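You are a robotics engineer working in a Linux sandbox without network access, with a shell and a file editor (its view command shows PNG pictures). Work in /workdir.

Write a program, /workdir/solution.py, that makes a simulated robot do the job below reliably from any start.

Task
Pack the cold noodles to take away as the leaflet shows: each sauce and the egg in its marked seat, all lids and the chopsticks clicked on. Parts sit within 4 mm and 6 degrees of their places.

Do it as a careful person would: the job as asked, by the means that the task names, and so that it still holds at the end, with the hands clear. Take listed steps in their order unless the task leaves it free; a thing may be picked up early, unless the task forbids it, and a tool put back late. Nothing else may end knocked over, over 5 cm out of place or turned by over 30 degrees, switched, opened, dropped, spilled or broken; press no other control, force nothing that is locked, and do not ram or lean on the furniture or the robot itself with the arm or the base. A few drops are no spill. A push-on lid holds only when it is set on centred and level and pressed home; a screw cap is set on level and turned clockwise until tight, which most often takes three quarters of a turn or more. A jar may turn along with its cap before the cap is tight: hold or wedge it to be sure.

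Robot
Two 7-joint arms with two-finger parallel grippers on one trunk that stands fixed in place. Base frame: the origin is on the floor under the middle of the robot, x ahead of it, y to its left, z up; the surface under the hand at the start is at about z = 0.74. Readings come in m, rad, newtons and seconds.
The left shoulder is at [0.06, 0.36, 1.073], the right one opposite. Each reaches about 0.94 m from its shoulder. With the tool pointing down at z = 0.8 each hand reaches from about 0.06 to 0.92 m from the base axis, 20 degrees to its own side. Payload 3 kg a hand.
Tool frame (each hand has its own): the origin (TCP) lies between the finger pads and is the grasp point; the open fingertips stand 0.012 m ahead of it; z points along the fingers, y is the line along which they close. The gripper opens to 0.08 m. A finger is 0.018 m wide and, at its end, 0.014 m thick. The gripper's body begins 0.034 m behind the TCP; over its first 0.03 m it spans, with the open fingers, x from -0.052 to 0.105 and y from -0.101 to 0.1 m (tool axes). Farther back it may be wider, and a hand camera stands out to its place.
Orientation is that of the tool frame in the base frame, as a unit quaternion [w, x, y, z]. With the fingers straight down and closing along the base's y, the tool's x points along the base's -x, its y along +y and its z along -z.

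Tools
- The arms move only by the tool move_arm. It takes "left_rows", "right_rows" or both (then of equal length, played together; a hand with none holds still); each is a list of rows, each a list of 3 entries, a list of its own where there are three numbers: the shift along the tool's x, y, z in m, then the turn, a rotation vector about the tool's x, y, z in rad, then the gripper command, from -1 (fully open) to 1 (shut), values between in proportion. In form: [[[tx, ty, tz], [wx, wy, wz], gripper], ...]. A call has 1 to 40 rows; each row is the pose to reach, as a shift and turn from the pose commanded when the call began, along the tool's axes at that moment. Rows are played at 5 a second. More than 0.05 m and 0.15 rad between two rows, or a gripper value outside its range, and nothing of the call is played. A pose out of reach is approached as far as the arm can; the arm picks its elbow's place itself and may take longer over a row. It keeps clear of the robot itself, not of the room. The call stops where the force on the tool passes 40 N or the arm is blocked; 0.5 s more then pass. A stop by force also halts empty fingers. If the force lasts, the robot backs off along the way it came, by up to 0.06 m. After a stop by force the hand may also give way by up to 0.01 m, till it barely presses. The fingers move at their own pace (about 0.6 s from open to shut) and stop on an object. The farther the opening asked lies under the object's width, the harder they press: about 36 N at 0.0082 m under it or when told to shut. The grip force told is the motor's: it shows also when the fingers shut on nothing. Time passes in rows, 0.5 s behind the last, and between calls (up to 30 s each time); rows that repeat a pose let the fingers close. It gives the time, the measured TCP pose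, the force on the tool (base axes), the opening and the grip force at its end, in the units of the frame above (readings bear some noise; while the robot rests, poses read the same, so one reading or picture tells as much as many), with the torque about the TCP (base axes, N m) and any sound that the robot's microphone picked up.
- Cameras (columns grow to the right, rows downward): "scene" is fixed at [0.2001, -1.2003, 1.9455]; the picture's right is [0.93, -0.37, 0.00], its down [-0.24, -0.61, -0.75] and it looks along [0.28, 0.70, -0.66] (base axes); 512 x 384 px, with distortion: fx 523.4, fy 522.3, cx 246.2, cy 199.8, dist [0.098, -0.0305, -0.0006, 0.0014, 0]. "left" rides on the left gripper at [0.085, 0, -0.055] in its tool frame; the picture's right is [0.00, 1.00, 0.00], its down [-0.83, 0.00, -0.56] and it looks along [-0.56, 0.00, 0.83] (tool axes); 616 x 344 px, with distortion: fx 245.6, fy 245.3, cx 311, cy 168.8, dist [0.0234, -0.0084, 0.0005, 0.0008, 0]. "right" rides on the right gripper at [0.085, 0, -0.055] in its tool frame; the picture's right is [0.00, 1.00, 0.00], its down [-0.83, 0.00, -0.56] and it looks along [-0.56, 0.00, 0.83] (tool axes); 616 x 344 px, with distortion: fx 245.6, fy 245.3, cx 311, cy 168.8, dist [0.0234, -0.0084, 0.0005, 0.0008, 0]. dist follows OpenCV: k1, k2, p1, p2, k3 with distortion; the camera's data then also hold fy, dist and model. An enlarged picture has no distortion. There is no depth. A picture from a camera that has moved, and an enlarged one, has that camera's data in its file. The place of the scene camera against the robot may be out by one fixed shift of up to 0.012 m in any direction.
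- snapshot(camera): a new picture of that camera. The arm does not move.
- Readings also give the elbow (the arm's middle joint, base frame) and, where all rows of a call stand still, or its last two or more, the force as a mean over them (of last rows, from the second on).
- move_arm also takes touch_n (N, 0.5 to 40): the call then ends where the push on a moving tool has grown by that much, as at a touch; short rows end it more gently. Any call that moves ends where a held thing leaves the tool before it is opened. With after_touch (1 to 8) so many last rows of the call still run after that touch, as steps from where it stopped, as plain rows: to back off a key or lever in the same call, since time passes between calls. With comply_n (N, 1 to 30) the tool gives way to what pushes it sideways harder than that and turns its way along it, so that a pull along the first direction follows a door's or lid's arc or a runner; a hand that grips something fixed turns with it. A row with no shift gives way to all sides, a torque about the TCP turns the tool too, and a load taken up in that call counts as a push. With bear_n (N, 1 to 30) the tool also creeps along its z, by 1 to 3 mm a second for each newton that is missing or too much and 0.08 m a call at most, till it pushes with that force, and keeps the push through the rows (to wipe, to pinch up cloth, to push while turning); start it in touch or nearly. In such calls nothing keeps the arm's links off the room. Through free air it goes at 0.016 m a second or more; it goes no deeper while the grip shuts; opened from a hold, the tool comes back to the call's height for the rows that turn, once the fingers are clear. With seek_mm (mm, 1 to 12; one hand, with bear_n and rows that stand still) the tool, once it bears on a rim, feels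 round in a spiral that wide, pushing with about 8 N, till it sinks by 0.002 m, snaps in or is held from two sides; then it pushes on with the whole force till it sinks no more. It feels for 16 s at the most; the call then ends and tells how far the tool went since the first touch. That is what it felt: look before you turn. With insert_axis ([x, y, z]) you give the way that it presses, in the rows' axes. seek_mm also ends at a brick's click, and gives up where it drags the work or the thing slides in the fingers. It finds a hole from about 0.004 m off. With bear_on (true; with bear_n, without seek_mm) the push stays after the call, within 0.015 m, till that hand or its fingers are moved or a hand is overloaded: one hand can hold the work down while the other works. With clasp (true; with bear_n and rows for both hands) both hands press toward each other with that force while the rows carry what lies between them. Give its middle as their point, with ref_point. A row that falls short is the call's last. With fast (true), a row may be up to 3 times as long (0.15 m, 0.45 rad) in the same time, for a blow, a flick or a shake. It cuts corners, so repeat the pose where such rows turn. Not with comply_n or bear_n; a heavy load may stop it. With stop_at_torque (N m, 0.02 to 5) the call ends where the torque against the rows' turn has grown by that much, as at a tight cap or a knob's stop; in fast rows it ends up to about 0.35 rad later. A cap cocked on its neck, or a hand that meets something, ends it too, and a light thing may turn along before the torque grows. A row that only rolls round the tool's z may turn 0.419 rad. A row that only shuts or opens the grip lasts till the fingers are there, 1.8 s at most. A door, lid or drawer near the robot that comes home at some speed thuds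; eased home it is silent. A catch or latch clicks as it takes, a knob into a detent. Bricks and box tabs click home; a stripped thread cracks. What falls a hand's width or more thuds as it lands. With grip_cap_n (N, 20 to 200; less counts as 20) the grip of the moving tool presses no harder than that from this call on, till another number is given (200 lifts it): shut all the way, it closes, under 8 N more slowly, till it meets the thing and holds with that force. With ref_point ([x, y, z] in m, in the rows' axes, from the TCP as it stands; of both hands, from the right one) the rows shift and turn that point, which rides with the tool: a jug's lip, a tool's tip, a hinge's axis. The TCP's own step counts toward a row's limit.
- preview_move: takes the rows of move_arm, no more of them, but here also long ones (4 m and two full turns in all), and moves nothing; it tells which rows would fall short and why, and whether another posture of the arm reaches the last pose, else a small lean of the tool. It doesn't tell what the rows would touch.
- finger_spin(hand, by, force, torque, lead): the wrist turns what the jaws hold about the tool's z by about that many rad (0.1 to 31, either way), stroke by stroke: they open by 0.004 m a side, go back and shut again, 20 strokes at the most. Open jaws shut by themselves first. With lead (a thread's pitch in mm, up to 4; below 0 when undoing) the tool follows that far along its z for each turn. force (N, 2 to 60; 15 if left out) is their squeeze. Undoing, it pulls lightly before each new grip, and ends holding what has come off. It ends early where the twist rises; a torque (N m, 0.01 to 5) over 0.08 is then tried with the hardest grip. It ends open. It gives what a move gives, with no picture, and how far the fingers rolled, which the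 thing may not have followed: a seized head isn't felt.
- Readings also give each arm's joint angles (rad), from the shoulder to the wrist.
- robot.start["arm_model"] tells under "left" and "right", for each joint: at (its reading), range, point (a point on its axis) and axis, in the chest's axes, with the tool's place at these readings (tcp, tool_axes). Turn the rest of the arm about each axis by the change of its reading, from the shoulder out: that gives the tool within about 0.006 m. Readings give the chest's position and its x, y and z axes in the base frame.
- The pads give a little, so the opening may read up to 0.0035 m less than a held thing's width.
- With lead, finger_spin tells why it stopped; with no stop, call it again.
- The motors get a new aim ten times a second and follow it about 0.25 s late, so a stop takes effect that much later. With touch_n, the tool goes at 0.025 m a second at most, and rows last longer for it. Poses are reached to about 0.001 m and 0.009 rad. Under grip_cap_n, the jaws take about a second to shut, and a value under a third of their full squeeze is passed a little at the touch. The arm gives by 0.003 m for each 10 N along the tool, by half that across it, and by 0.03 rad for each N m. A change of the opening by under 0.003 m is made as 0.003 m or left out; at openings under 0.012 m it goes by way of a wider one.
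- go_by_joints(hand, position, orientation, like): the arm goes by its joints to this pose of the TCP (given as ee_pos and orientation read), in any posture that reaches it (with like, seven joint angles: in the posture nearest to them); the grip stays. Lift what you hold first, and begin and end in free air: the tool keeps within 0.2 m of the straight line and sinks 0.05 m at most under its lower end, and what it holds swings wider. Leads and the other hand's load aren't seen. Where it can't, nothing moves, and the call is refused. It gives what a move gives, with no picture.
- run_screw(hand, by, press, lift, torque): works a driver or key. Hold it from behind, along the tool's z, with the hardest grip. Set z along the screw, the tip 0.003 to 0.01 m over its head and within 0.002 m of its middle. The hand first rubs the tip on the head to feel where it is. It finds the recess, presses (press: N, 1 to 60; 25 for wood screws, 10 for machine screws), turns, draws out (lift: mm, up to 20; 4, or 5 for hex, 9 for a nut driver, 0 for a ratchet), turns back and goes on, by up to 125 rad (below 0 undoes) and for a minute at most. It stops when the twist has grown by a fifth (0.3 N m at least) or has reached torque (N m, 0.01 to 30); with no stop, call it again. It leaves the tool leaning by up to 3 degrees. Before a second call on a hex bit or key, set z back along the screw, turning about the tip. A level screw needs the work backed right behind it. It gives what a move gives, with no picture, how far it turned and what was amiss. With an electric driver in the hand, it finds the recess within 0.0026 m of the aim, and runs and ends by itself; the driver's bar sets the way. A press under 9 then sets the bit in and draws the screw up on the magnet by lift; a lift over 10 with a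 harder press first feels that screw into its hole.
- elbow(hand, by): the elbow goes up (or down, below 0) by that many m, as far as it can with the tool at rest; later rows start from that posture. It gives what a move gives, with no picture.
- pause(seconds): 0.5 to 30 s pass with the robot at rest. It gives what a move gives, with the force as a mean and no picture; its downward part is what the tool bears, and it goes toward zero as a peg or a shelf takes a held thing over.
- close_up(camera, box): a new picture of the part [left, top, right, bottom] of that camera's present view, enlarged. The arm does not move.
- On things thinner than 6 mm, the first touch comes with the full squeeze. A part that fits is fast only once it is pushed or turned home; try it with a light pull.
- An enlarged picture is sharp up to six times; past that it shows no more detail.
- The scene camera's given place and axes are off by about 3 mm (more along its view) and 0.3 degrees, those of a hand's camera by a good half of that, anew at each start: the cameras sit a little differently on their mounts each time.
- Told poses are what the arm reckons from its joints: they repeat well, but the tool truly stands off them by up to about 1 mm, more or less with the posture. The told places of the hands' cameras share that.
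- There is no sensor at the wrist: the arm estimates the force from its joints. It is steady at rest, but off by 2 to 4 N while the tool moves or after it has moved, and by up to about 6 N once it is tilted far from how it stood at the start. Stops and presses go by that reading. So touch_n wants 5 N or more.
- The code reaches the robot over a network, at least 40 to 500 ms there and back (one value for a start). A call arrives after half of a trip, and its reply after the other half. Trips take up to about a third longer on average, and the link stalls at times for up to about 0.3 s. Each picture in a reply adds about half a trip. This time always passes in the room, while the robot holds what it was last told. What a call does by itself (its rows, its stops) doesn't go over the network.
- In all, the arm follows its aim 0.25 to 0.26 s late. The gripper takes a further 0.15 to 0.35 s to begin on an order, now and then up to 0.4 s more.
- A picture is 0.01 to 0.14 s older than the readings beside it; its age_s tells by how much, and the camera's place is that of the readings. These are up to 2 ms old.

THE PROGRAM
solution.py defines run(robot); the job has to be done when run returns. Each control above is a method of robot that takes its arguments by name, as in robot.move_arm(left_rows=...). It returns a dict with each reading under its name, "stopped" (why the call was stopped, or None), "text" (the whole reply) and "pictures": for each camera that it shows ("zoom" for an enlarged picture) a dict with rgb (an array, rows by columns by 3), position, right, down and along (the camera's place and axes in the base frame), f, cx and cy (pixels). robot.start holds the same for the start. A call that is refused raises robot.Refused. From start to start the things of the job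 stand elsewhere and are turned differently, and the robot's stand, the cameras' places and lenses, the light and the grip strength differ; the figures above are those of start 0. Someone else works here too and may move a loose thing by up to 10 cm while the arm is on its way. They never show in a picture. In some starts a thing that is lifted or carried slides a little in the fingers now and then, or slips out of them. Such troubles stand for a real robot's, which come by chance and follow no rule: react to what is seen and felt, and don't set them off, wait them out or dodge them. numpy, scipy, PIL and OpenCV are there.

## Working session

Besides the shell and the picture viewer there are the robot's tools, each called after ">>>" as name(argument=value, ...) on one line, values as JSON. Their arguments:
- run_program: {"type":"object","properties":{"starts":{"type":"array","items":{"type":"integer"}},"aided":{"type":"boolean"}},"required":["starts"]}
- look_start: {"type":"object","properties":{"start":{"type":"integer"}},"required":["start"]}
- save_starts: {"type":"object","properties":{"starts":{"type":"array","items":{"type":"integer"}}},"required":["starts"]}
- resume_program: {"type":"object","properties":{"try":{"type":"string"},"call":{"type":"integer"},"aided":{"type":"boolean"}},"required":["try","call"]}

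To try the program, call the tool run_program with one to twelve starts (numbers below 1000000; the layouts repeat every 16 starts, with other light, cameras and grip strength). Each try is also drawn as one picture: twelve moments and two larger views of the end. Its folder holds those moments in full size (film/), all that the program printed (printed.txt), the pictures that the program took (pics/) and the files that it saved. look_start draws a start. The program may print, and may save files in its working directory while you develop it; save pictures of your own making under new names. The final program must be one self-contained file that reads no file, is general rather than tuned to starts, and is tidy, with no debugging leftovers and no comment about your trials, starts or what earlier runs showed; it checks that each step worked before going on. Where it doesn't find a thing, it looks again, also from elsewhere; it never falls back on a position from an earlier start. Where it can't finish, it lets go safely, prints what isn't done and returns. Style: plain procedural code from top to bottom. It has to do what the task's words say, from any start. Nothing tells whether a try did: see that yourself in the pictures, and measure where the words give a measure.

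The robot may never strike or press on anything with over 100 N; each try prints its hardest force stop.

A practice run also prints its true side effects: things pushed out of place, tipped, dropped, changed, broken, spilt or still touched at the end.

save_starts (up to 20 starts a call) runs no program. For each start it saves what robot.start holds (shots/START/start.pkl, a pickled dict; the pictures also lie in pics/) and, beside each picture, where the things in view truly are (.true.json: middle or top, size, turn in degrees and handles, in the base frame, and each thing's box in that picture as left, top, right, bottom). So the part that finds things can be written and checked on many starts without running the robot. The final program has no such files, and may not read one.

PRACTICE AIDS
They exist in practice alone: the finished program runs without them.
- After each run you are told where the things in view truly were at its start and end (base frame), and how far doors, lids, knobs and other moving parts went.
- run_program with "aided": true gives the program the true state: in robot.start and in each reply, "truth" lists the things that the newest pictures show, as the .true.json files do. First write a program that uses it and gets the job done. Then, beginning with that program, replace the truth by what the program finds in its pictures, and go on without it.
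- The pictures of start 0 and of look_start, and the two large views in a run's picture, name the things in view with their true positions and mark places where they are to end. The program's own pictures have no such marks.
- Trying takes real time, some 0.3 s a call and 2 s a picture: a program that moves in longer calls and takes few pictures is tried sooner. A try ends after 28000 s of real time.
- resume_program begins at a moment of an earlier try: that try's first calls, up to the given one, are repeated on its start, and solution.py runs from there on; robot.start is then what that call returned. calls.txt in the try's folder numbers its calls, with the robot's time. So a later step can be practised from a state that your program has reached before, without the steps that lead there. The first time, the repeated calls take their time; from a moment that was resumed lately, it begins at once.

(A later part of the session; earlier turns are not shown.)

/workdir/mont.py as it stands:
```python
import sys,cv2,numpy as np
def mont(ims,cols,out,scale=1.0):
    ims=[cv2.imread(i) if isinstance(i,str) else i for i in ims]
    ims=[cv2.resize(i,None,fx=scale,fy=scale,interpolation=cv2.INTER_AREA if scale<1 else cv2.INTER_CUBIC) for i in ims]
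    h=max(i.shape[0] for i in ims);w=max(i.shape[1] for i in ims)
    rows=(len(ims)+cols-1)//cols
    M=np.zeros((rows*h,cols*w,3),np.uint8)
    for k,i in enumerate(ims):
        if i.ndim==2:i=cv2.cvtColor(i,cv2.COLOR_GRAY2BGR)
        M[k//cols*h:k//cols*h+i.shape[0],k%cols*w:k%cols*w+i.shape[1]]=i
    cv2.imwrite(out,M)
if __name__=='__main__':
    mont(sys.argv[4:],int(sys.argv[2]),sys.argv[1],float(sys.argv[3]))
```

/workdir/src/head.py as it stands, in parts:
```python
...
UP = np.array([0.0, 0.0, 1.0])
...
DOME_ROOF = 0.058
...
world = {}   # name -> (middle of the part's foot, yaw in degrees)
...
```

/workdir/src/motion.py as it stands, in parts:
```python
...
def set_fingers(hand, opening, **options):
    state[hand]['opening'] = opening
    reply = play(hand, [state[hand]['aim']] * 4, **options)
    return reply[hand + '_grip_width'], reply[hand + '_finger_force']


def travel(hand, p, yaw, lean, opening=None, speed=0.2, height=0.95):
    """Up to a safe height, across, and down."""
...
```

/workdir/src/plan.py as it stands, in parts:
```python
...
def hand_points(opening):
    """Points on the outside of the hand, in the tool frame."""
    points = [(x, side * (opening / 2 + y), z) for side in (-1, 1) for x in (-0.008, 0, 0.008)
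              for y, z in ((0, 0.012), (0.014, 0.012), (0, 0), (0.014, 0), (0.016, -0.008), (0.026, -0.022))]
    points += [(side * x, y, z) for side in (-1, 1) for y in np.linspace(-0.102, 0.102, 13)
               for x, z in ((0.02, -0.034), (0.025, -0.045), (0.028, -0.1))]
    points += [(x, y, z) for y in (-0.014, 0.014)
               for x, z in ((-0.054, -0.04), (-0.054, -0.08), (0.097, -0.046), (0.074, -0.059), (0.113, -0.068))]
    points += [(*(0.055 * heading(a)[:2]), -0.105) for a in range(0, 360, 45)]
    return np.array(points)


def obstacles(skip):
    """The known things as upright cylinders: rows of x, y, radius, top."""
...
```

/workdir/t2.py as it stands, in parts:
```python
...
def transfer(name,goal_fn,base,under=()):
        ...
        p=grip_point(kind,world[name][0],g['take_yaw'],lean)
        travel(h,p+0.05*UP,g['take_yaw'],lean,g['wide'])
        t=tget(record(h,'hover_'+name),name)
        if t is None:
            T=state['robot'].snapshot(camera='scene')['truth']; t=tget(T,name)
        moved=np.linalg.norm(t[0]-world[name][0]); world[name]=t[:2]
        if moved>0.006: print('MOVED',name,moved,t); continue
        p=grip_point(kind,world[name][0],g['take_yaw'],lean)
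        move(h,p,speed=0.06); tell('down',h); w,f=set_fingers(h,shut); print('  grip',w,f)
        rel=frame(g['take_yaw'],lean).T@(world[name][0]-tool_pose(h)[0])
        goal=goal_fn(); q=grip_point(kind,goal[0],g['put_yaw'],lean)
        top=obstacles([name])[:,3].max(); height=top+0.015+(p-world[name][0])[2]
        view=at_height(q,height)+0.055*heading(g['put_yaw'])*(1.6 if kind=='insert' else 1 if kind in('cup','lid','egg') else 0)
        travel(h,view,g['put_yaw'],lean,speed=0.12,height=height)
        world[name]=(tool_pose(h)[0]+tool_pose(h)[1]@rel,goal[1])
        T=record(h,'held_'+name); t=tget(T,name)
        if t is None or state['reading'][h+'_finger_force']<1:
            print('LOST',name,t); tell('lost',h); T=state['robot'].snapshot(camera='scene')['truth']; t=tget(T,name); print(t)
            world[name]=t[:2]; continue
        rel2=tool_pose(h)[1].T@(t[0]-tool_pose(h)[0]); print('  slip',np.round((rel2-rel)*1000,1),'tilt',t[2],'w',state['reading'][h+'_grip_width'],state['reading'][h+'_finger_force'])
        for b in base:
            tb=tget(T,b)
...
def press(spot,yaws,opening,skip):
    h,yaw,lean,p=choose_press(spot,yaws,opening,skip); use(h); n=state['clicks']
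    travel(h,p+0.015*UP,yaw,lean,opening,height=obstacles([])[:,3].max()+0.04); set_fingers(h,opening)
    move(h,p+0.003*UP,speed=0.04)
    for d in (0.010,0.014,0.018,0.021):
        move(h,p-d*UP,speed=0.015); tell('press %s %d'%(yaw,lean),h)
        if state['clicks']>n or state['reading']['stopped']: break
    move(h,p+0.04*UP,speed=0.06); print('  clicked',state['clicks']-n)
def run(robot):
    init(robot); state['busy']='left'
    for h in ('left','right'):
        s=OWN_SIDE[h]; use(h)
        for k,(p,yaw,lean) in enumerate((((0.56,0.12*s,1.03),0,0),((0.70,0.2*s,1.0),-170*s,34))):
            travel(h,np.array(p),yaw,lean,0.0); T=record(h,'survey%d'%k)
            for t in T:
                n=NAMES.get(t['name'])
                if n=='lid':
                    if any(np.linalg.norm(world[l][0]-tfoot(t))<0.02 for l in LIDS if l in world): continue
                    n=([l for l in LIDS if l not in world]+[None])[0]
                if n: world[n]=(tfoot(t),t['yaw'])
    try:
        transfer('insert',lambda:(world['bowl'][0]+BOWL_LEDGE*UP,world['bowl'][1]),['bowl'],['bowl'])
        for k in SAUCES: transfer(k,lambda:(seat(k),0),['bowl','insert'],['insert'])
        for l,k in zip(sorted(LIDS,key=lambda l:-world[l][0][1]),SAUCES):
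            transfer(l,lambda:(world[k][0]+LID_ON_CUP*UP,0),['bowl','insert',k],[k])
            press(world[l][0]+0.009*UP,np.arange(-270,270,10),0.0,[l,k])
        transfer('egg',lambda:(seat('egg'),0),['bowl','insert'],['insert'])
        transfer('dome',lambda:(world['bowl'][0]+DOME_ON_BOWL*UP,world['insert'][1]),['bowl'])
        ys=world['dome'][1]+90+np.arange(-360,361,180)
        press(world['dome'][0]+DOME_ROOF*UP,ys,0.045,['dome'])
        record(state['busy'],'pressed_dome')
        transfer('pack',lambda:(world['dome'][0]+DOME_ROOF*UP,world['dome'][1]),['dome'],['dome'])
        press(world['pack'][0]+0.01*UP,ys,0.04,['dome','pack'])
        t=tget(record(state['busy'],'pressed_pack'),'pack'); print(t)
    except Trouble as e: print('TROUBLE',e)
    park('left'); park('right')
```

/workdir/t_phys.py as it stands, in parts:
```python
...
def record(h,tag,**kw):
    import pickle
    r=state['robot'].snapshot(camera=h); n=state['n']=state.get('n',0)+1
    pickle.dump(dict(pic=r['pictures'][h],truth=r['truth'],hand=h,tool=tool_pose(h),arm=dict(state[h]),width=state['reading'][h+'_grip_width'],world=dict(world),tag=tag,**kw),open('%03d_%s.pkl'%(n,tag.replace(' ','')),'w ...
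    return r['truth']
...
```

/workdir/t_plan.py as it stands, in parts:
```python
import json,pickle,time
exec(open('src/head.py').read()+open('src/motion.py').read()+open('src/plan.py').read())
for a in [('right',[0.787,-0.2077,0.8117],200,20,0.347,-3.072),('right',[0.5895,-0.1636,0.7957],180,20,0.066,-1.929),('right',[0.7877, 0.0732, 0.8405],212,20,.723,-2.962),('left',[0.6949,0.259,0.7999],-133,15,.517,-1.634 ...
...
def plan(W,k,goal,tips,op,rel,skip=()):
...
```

View /workdir/v/a.png

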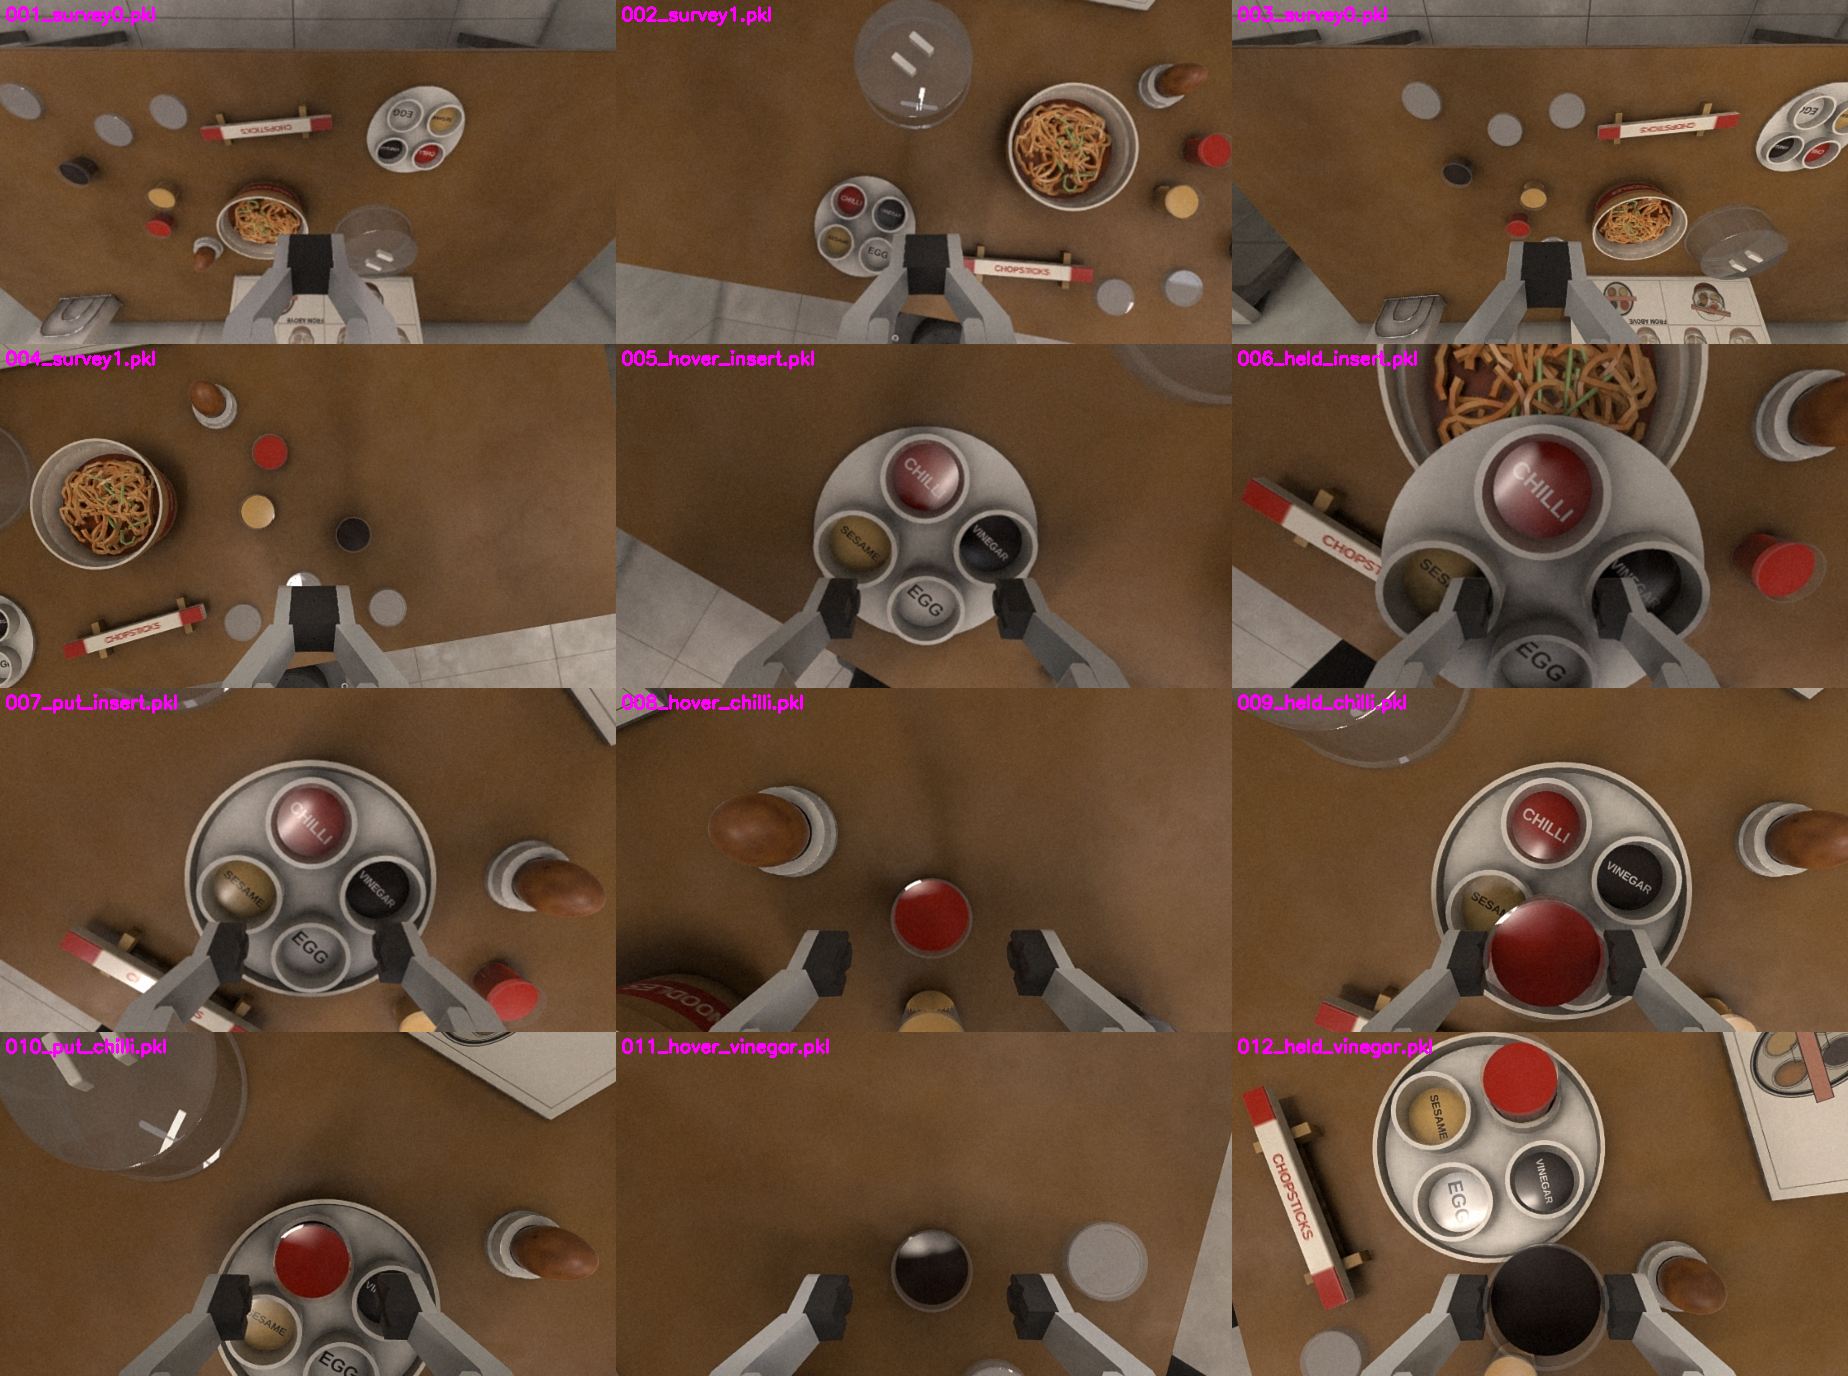

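View /workdir/v/b.png

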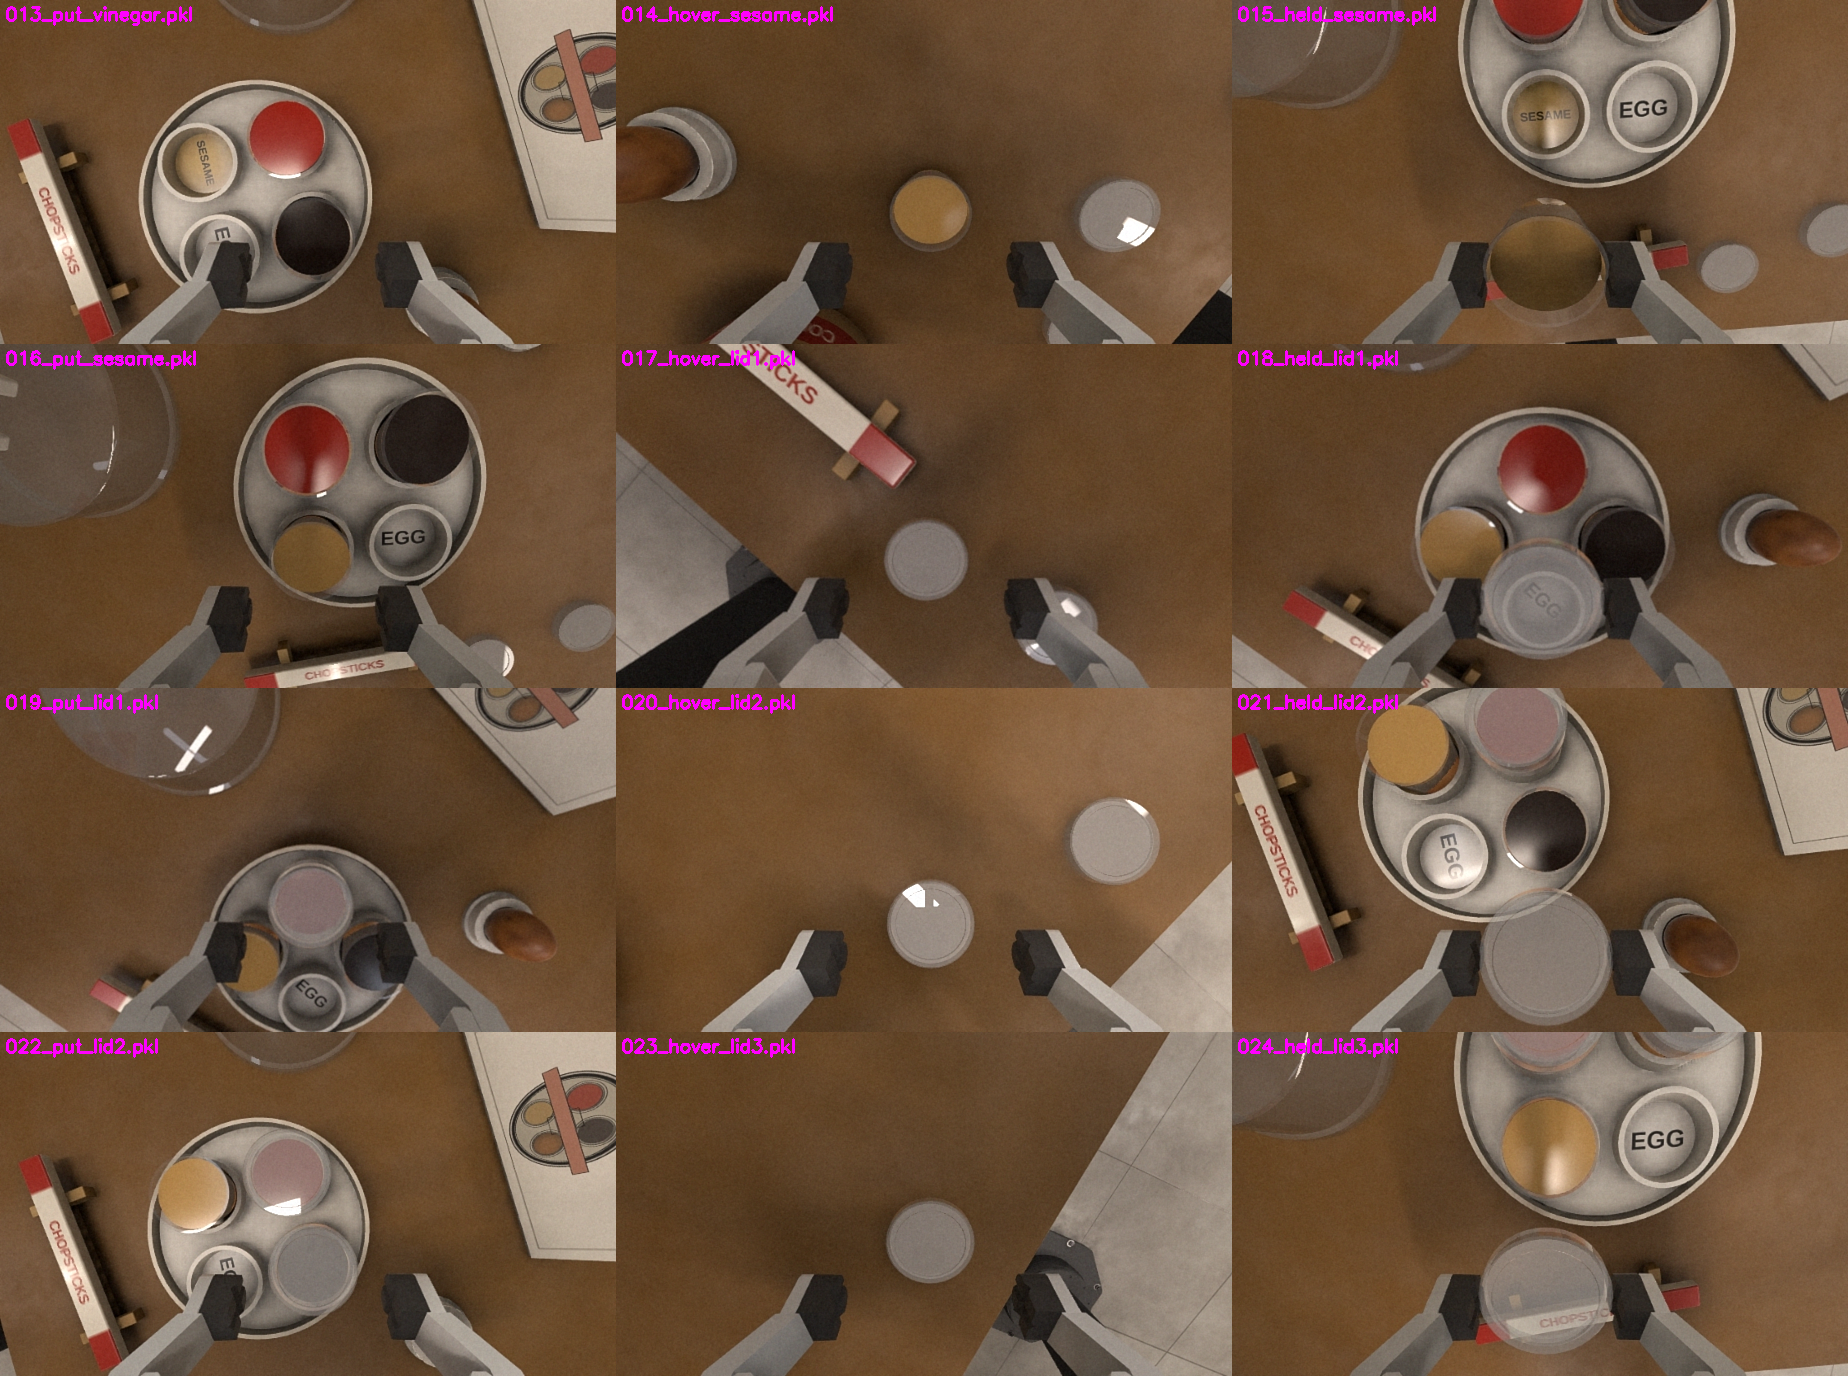

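View /workdir/v/c.png

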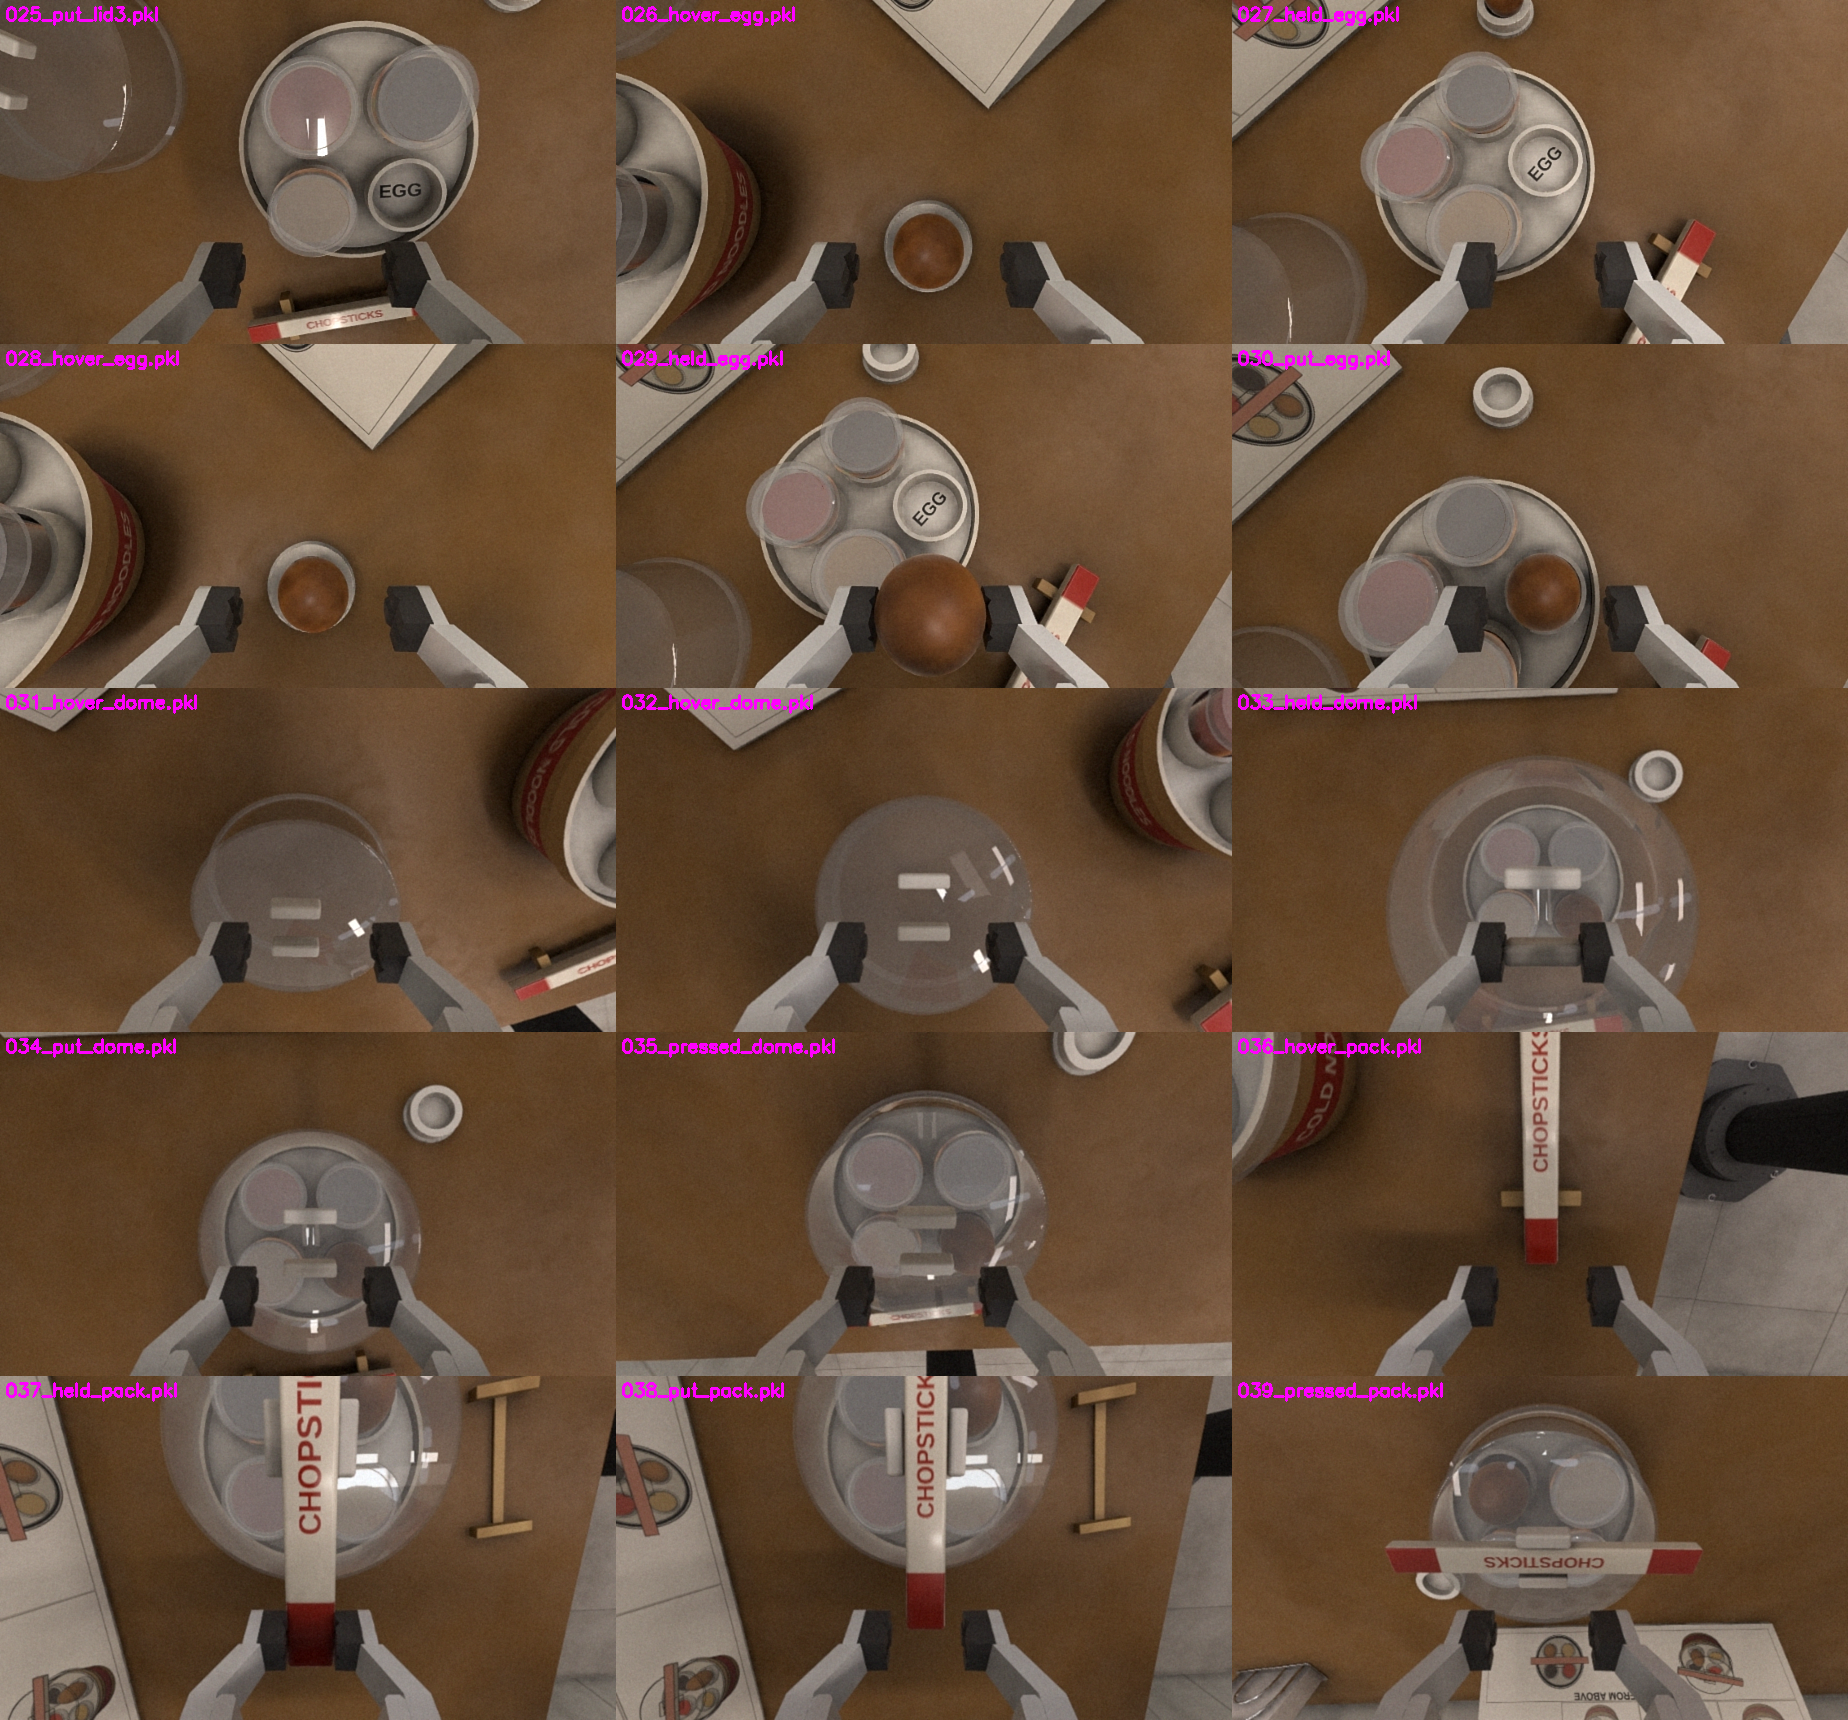

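```bash
cd /workdir && python3 mont.py v/a.png 4 0.72 $(for i in $(seq 0 15); do echo shots/$i/pics/000_left.png; done); cat runs/014_start3/printed.txt | cut -c1-200 | head -60
```

```text
PLAN insert {'cost': 0.15, 'hand': 'left', 'lean': 20.0, 'take_yaw': -143.0, 'put_yaw': -137.0, 'wide': 0.06}
down 34.0 left [0.6382, 0.2773, 0.7605] F [-0.4, -0.4, 0.2] w 0.0581 0.0 aim [0.638  0.2775 0.7602] q6,7 [0.284, -1.415] 0.235 139 []
  grip 0.0443 13.1
  slip [-0.5  0.4  0.8] tilt 0 w 0.0442 13.4
set 46.1 left [0.7915, 0.0378, 0.8127] F [-1.0, -0.2, 1.0] w 0.0442 12.8 aim [0.7912 0.0383 0.8126] q6,7 [0.977, -1.604] 0.028 118 []
  put [ 0. -1.  0.] (-92.0, 0) -92.0
PLAN chilli {'cost': 0.45, 'hand': 'right', 'lean': 30.0, 'take_yaw': 158.0, 'put_yaw': 210.0, 'wide': 0.06}
down 61.8 right [0.827, -0.1645, 0.7724] F [1.4, 0.8, 2.5] w 0.0639 0.1 aim [ 0.827  -0.165   0.7719] q6,7 [0.447, -1.857] 0.067 109 []
  grip 0.0456 9.4
  slip [ 0.7 -1.5  0.7] tilt 0 w 0.0456 9.5
set 72.8 right [0.8232, 0.0666, 0.8286] F [2.4, 1.7, 2.5] w 0.0456 9.8 aim [0.8233 0.0662 0.8278] q6,7 [0.565, -2.889] 0.016 33 []
  put [0.3 0.4 0. ] (-60.0, 0) 0
PLAN vinegar {'cost': 0.44, 'hand': 'right', 'lean': 35.0, 'take_yaw': 106.0, 'put_yaw': -106.0, 'wide': 0.06}
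down 86.2 right [0.7022, -0.2533, 0.7718] F [1.7, -0.9, 2.3] w 0.0636 0.1 aim [ 0.702  -0.254   0.7718] q6,7 [0.817, -0.929] 0.135 162 []
  grip 0.0456 6.4
  slip [ 1.1 -0.9  0.9] tilt 1 w 0.0456 6.9
set 103.7 right [0.8216, 0.0068, 0.828] F [3.0, 1.8, 3.4] w 0.0456 6.9 aim [0.8216 0.0063 0.8271] q6,7 [0.766, 1.758] 0.021 21 []
  put [ 0.4 -0.3  0. ] (20.0, 0) 0
PLAN sesame {'cost': 0.07, 'hand': 'right', 'lean': 20.0, 'take_yaw': 114.0, 'put_yaw': 174.0, 'wide': 0.06}
down 122.1 right [0.7532, -0.1348, 0.7718] F [0.5, 0.7, 2.8] w 0.0636 0.1 aim [ 0.753  -0.135   0.7717] q6,7 [0.852, -1.262] 0.071 140 []
  grip 0.0447 3.9
  slip [ 0.6 -0.3  0. ] tilt 0 w 0.0447 3.8
set 133.5 right [0.7637, 0.0696, 0.8275] F [1.7, -0.2, 2.7] w 0.0448 4.0 aim [0.7638 0.0697 0.8266] q6,7 [0.803, -2.117] 0.030 85 []
  put [0.6 2.3 0. ] (-21.0, 0) 0
PLAN lid 1 {'cost': 0.23, 'hand': 'left', 'lean': 25.0, 'take_yaw': -134.0, 'put_yaw': -138.0, 'wide': 0.07}
down 150.1 left [0.6065, -0.0844, 0.755] F [-1.5, 0.1, 0.6] w 0.0682 0.1 aim [ 0.606  -0.084   0.7548] q6,7 [0.984, -0.981] 0.087 149 []
  grip 0.0513 10.7
  slip [0.6 0.8 0.1] tilt 0 w 0.0513 11.0
set 160.8 left [0.8239, 0.0676, 0.8363] F [-2.2, -0.7, -0.2] w 0.0513 10.4 aim [0.8236 0.0678 0.8358] q6,7 [1.047, -1.588] 0.020 116 []
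  put [ 0. -1.  0.] (-100.0, 0) 0
press -160 15 171.6 left [0.8286, 0.0673, 0.8435] F [-2.1, 0.8, 13.8] w 0.0 24.0 aim [0.8274 0.0683 0.8339] q6,7 [1.009, -2.08] 0.021 84 []
press -160 15 172.8 left [0.8295, 0.067, 0.8431] F [-3.1, 1.6, 19.3] w 0.0 24.1 aim [0.8274 0.0683 0.8299] q6,7 [1.009, -2.082] 0.020 84 []
   >> move_arm 174.0 heard: snap
press -160 15 174.0 left [0.8295, 0.0672, 0.8421] F [-4.3, 2.4, 23.8] w 0.0 24.2 aim [0.8274 0.0683 0.8259] q6,7 [1.004, -2.08] 0.020 84 ['heard: snap']
  clicked 1
PLAN lid 2 {'cost': 0.44, 'hand': 'right', 'lean': 35.0, 'take_yaw': 134.0, 'put_yaw': -106.0, 'wide': 0.07}
down 187.6 right [0.6356, -0.1749, 0.7555] F [2.2, 0.4, 4.3] w 0.0677 0.0 aim [ 0.635  -0.175   0.7548] q6,7 [0.813, -0.794] 0.198 167 []
  grip 0.0509 10.2
  slip [ 1.6 -0.1 -0.2] tilt 1 w 0.0509 9.3
set 205.8 right [0.8217, 0.0071, 0.836] F [3.6, 0.4, 1.6] w 0.0509 10.3 aim [0.8215 0.0071 0.8353] q6,7 [0.675, 1.915] 0.022 21 []
  put [0. 0. 0.] (39.0, 0) 0
press -180 20 223.9 left [0.8256, 0.0067, 0.8437] F [-1.4, 0.8, 15.2] w 0.0 24.2 aim [0.8245 0.008  0.8342] q6,7 [0.874, -2.33] 0.021 68 []
press -180 20 225.2 left [0.8261, 0.0066, 0.8436] F [-2.4, 0.5, 19.1] w 0.0 24.2 aim [0.8245 0.008  0.8302] q6,7 [0.873, -2.332] 0.020 68 []
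   >> move_arm 226.4 heard: snap
press -180 20 226.4 left [0.8257, 0.007, 0.8426] F [-2.4, 0.7, 22.6] w 0.0 24.7 aim [0.8245 0.008  0.8262] q6,7 [0.867, -2.328] 0.021 68 ['heard: snap']
  clicked 1
PLAN lid 3 {'cost': 0.08, 'hand': 'right', 'lean': 20.0, 'take_yaw': 114.0, 'put_yaw': 174.0, 'wide': 0.07}
down 246.8 right [0.5911, -0.2865, 0.7545] F [1.1, 0.3, 2.1] w 0.0679 0.1 aim [ 0.591  -0.286   0.7547] q6,7 [0.461, -0.96] 0.253 159 []
  grip 0.051 10.3
  slip [ 1.  -0.3 -0.6] tilt 0 w 0.051 10.2
set 259.1 right [0.7643, 0.0706, 0.8353] F [1.3, 0.1, 3.2] w 0.051 10.8 aim [0.7645 0.0706 0.8346] q6,7 [0.853, -2.087] 0.030 85 []
  put [0. 1. 0.] (-15.0, 0) 0
press 190 15 269.4 right [0.7692, 0.0727, 0.8433] F [0.6, -0.4, 14.6] w 0.0 26.3 aim [0.7686 0.0726 0.8339] q6,7 [0.913, -2.477] 0.022 61 []
press 190 15 270.7 right [0.7699, 0.073, 0.843] F [-1.5, -1.8, 20.7] w 0.0 26.3 aim [0.7686 0.0726 0.8299] q6,7 [0.911, -2.477] 0.021 61 []
   >> move_arm 271.9 heard: snap
press 190 15 271.9 right [0.7702, 0.0727, 0.8419] F [-3.6, -2.5, 25.6] w 0.0 26.3 aim [0.7686 0.0726 0.8259] q6,7 [0.911, -2.478] 0.021 61 ['heard: snap']
  clicked 1
PLAN egg {'cost': 5.95, 'hand': 'right', 'lean': 45.0, 'take_yaw': -134.0, 'put_yaw': 130.0, 'wide': 0.06}
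down 293.0 right [0.9057, -0.1004, 0.7727] F [3.3, 1.4, 2.9] w 0.0579 0.2 aim [ 0.9058 -0.1003  0.7726] q6,7 [0.469, 1.998] 0.003 14 []
  grip 0.0399 0.4
```

View /workdir/v/a.png

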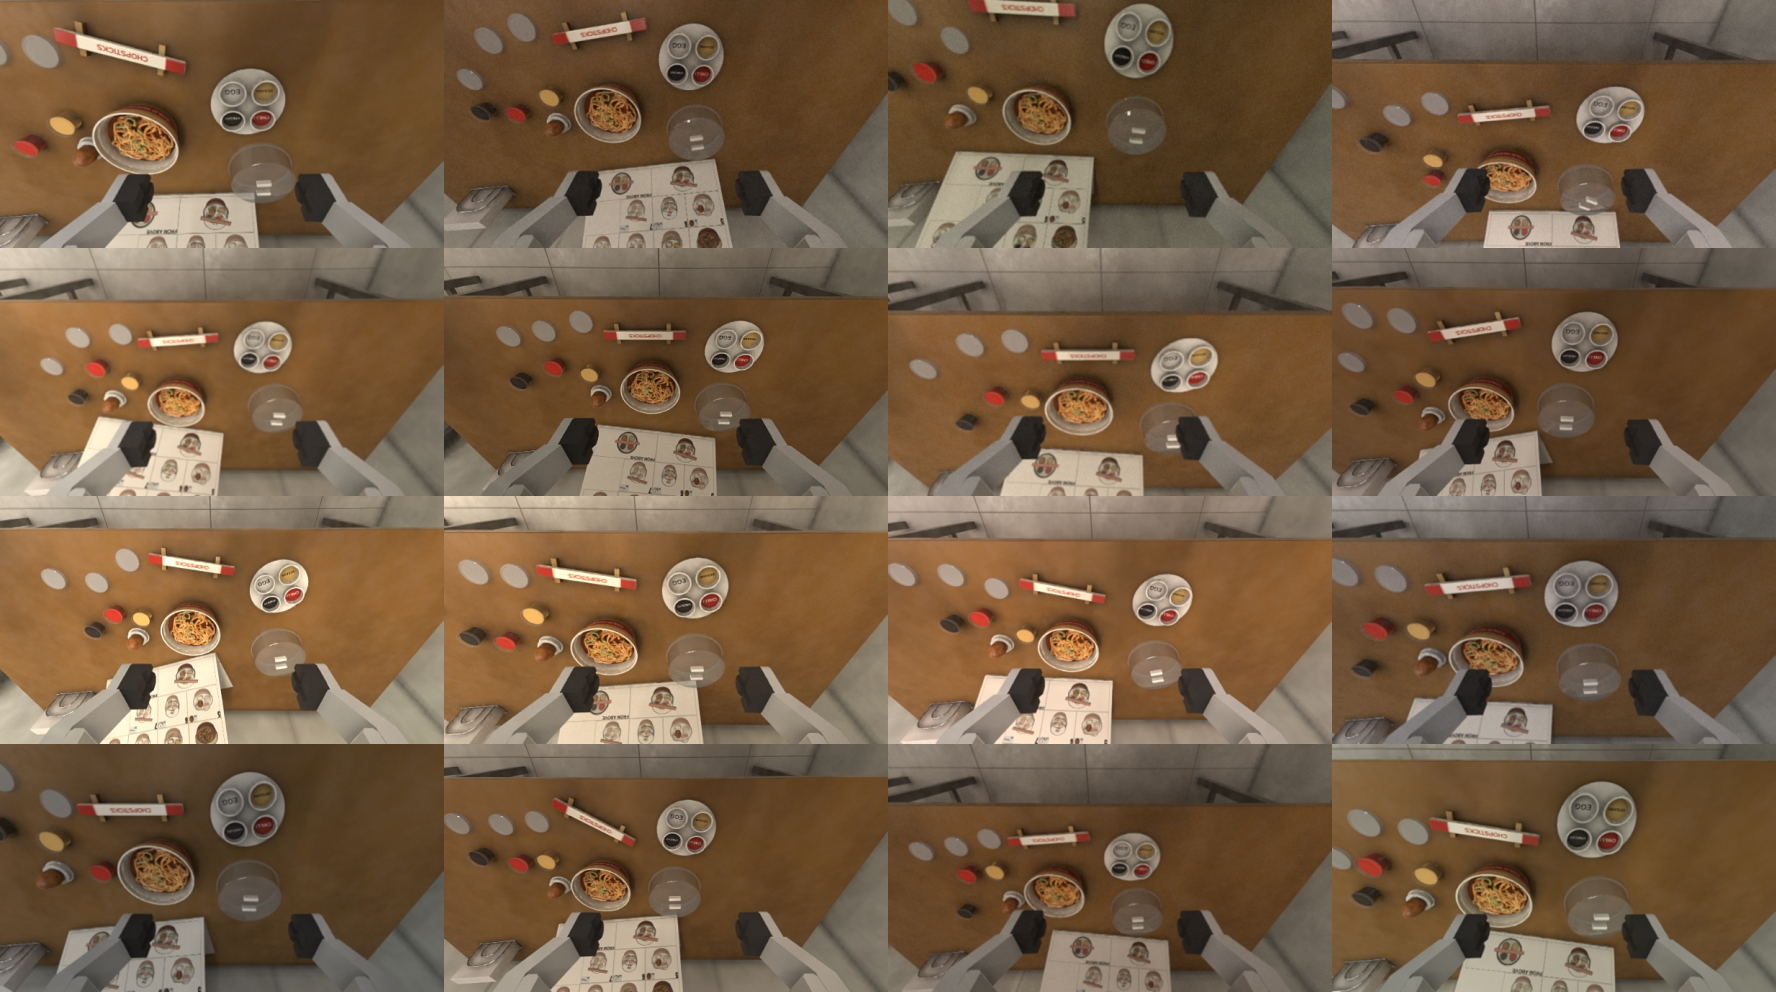

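```bash
cd /workdir && cat runs/014_start3/printed.txt | cut -c1-200 | tail -n +58
```

```text
PLAN egg {'cost': 5.95, 'hand': 'right', 'lean': 45.0, 'take_yaw': -134.0, 'put_yaw': 130.0, 'wide': 0.06}
down 293.0 right [0.9057, -0.1004, 0.7727] F [3.3, 1.4, 2.9] w 0.0579 0.2 aim [ 0.9058 -0.1003  0.7726] q6,7 [0.469, 1.998] 0.003 14 []
  grip 0.0399 0.4
LOST egg (array([ 0.908, -0.099,  0.744]), -94.0, 0)
lost 307.8 right [0.7252, 0.0563, 0.8742] F [1.4, 0.0, 1.5] w 0.0399 0.1 aim [0.725  0.056  0.8741] q6,7 [1.295, -1.157] 0.024 145 []
(array([ 0.908, -0.099,  0.744]), -94.0, 0)
PLAN egg {'cost': 5.72, 'hand': 'right', 'lean': 45.0, 'take_yaw': -134.0, 'put_yaw': 130.0, 'wide': 0.06}
down 324.8 right [0.9047, -0.1022, 0.7724] F [4.1, 1.4, 2.4] w 0.0579 0.0 aim [ 0.9048 -0.1023  0.7726] q6,7 [0.471, 1.972] 0.004 16 []
  grip 0.0401 1.2
  slip [-0.8 -0.5 -0.8] tilt 1 w 0.0401 1.3
set 344.8 right [0.7617, 0.0131, 0.8268] F [1.8, -2.1, 9.2] w 0.04 0.4 aim [0.7601 0.0132 0.8234] q6,7 [1.192, -1.18] 0.019 145 []
  put [ 2.2  0.1 -0. ] (171.0, 0) 0
PLAN dome {'cost': 1.05, 'hand': 'left', 'lean': 10.0, 'take_yaw': -210.0, 'put_yaw': -183.0, 'wide': 0.05}
MOVED dome 0.05390732788777427 (array([0.827, 0.281, 0.74 ]), -121.0, 0)
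PLAN dome {'cost': 1.16, 'hand': 'left', 'lean': 35.0, 'take_yaw': 149.0, 'put_yaw': -183.0, 'wide': 0.05}
down 378.9 left [0.8105, 0.2924, 0.8139] F [-0.6, -0.9, 0.4] w 0.0519 0.0 aim [0.81   0.2928 0.8138] q6,7 [0.222, 1.77] 0.124 36 []
  grip 0.0314 19.5
  slip [ 0.2  0.1 -0.5] tilt 0 w 0.0314 20.4
set 402.2 left [0.7796, 0.0404, 0.8713] F [-1.3, 0.5, 4.8] w 0.0314 20.4 aim [0.7797 0.0408 0.8696] q6,7 [0.412, -1.936] 0.106 98 []
  put [ 0.  0. -0.] (-93.0, 0) -93.0
press -183.0 10 413.3 left [0.7989, 0.0391, 0.8681] F [-2.1, 2.7, 14.5] w 0.0453 0.1 aim [0.7988 0.0397 0.858 ] q6,7 [0.983, -2.501] 0.034 58 []
   >> move_arm 414.5 heard: snap
press -183.0 10 414.5 left [0.7989, 0.0391, 0.867] F [-7.0, 5.1, 19.5] w 0.0453 0.0 aim [0.7988 0.0397 0.854 ] q6,7 [0.984, -2.503] 0.034 58 ['heard: snap']
  clicked 1
PLAN pack {'cost': 0.24, 'hand': 'left', 'lean': 20.0, 'take_yaw': 96.0, 'put_yaw': 87.0, 'wide': 0.04}
down 433.6 left [0.6159, 0.1353, 0.7667] F [0.8, 0.6, 1.6] w 0.0384 0.2 aim [0.6156 0.1356 0.7667] q6,7 [0.37, 1.401] 0.210 49 []
  grip 0.0191 16.0
  slip [ 0.8 -0.4  0.4] tilt 0 w 0.0191 16.7
set 444.2 left [0.7982, 0.1206, 0.8685] F [0.8, 0.6, 2.5] w 0.0191 16.7 aim [0.798  0.1206 0.8679] q6,7 [0.981, 1.553] 0.045 33 []
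  put [0. 0. 9.] (-93.0, 7) -93.0
press -3.0 0 457.5 left [0.7866, 0.0398, 0.8789] F [-2.6, -0.3, 5.0] w 0.0401 0.0 aim [0.787  0.0404 0.875 ] q6,7 [1.199, 0.393] 0.013 101 []
   >> move_arm 458.7 heard: snap
press -3.0 0 458.7 left [0.7866, 0.0397, 0.8758] F [-3.8, 0.2, 7.5] w 0.0401 0.4 aim [0.787  0.0404 0.871 ] q6,7 [1.196, 0.394] 0.013 101 ['heard: snap']
  clicked 1
(array([0.794, 0.04 , 0.854]), -93.0, 0)
```

```bash
cd /workdir && python3 - <<'E'
import re
s=open('src/plan.py').read()
s=s.replace("""for x in (-0.008, 0, 0.008)
              for y, z in ((0, 0.012), (0.014, 0.012), (0, 0), (0.014, 0), (0.016, -0.008), (0.026, -0.022))]""",
"""for x in (-0.0085, 0, 0.0085)
              for y, z in ((0, 0.012), (0.014, 0.012), (0, 0), (0.014, 0), (0.016, -0.008), (0.021, -0.015),
                           (0.026, -0.022))]""")
open('src/plan.py','w').write(s)
s=open('t2.py').read()
s=s.replace("w,f=set_fingers(h,shut); print('  grip',w,f)","""w,f=set_fingers(h,shut); print('  grip',w,f)
        sh=shut
        for _ in range(4):
            if f>=3: break
            sh-=(5-f)/4200 if f>0.8 else 0.0008
            set_fingers(h,sh+0.0045); w,f=set_fingers(h,sh); print('  regrip',sh,w,f)""")
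s=s.replace("""    travel(h,p+0.015*UP,yaw,lean,opening,height=obstacles([])[:,3].max()+0.04); set_fingers(h,opening)
""","""    travel(h,p+0.05*UP,yaw,lean,0.06,height=obstacles([])[:,3].max()+0.04); record(h,'prepress_'+skip[0]); set_fingers(h,opening)
""")
s=s.replace("press(world['pack'][0]+0.01*UP,ys,0.04,['dome','pack'])","press(world['dome'][0]+(DOME_ROOF+0.012)*UP,ys,0.04,['pack','dome'])")
s=s.replace("for d in (0.010,0.014,0.018,0.021):","for d in (0.006,0.010,0.014,0.018,0.021):")
s=s.replace("(((0.56,0.12*s,1.03),0,0),","(((0.58,0.03*s,1.05),0,0),")
s=s.replace("    try:\n","    print('WORLD',{k:(np.round(v[0],3).tolist(),v[1]) for k,v in world.items()})\n    try:\n")
open('t2.py','w').write(s)
E
cat src/head.py src/motion.py src/plan.py t_phys.py t2.py > solution.py; python3 -c "import solution"
```

```text
(no output)
```

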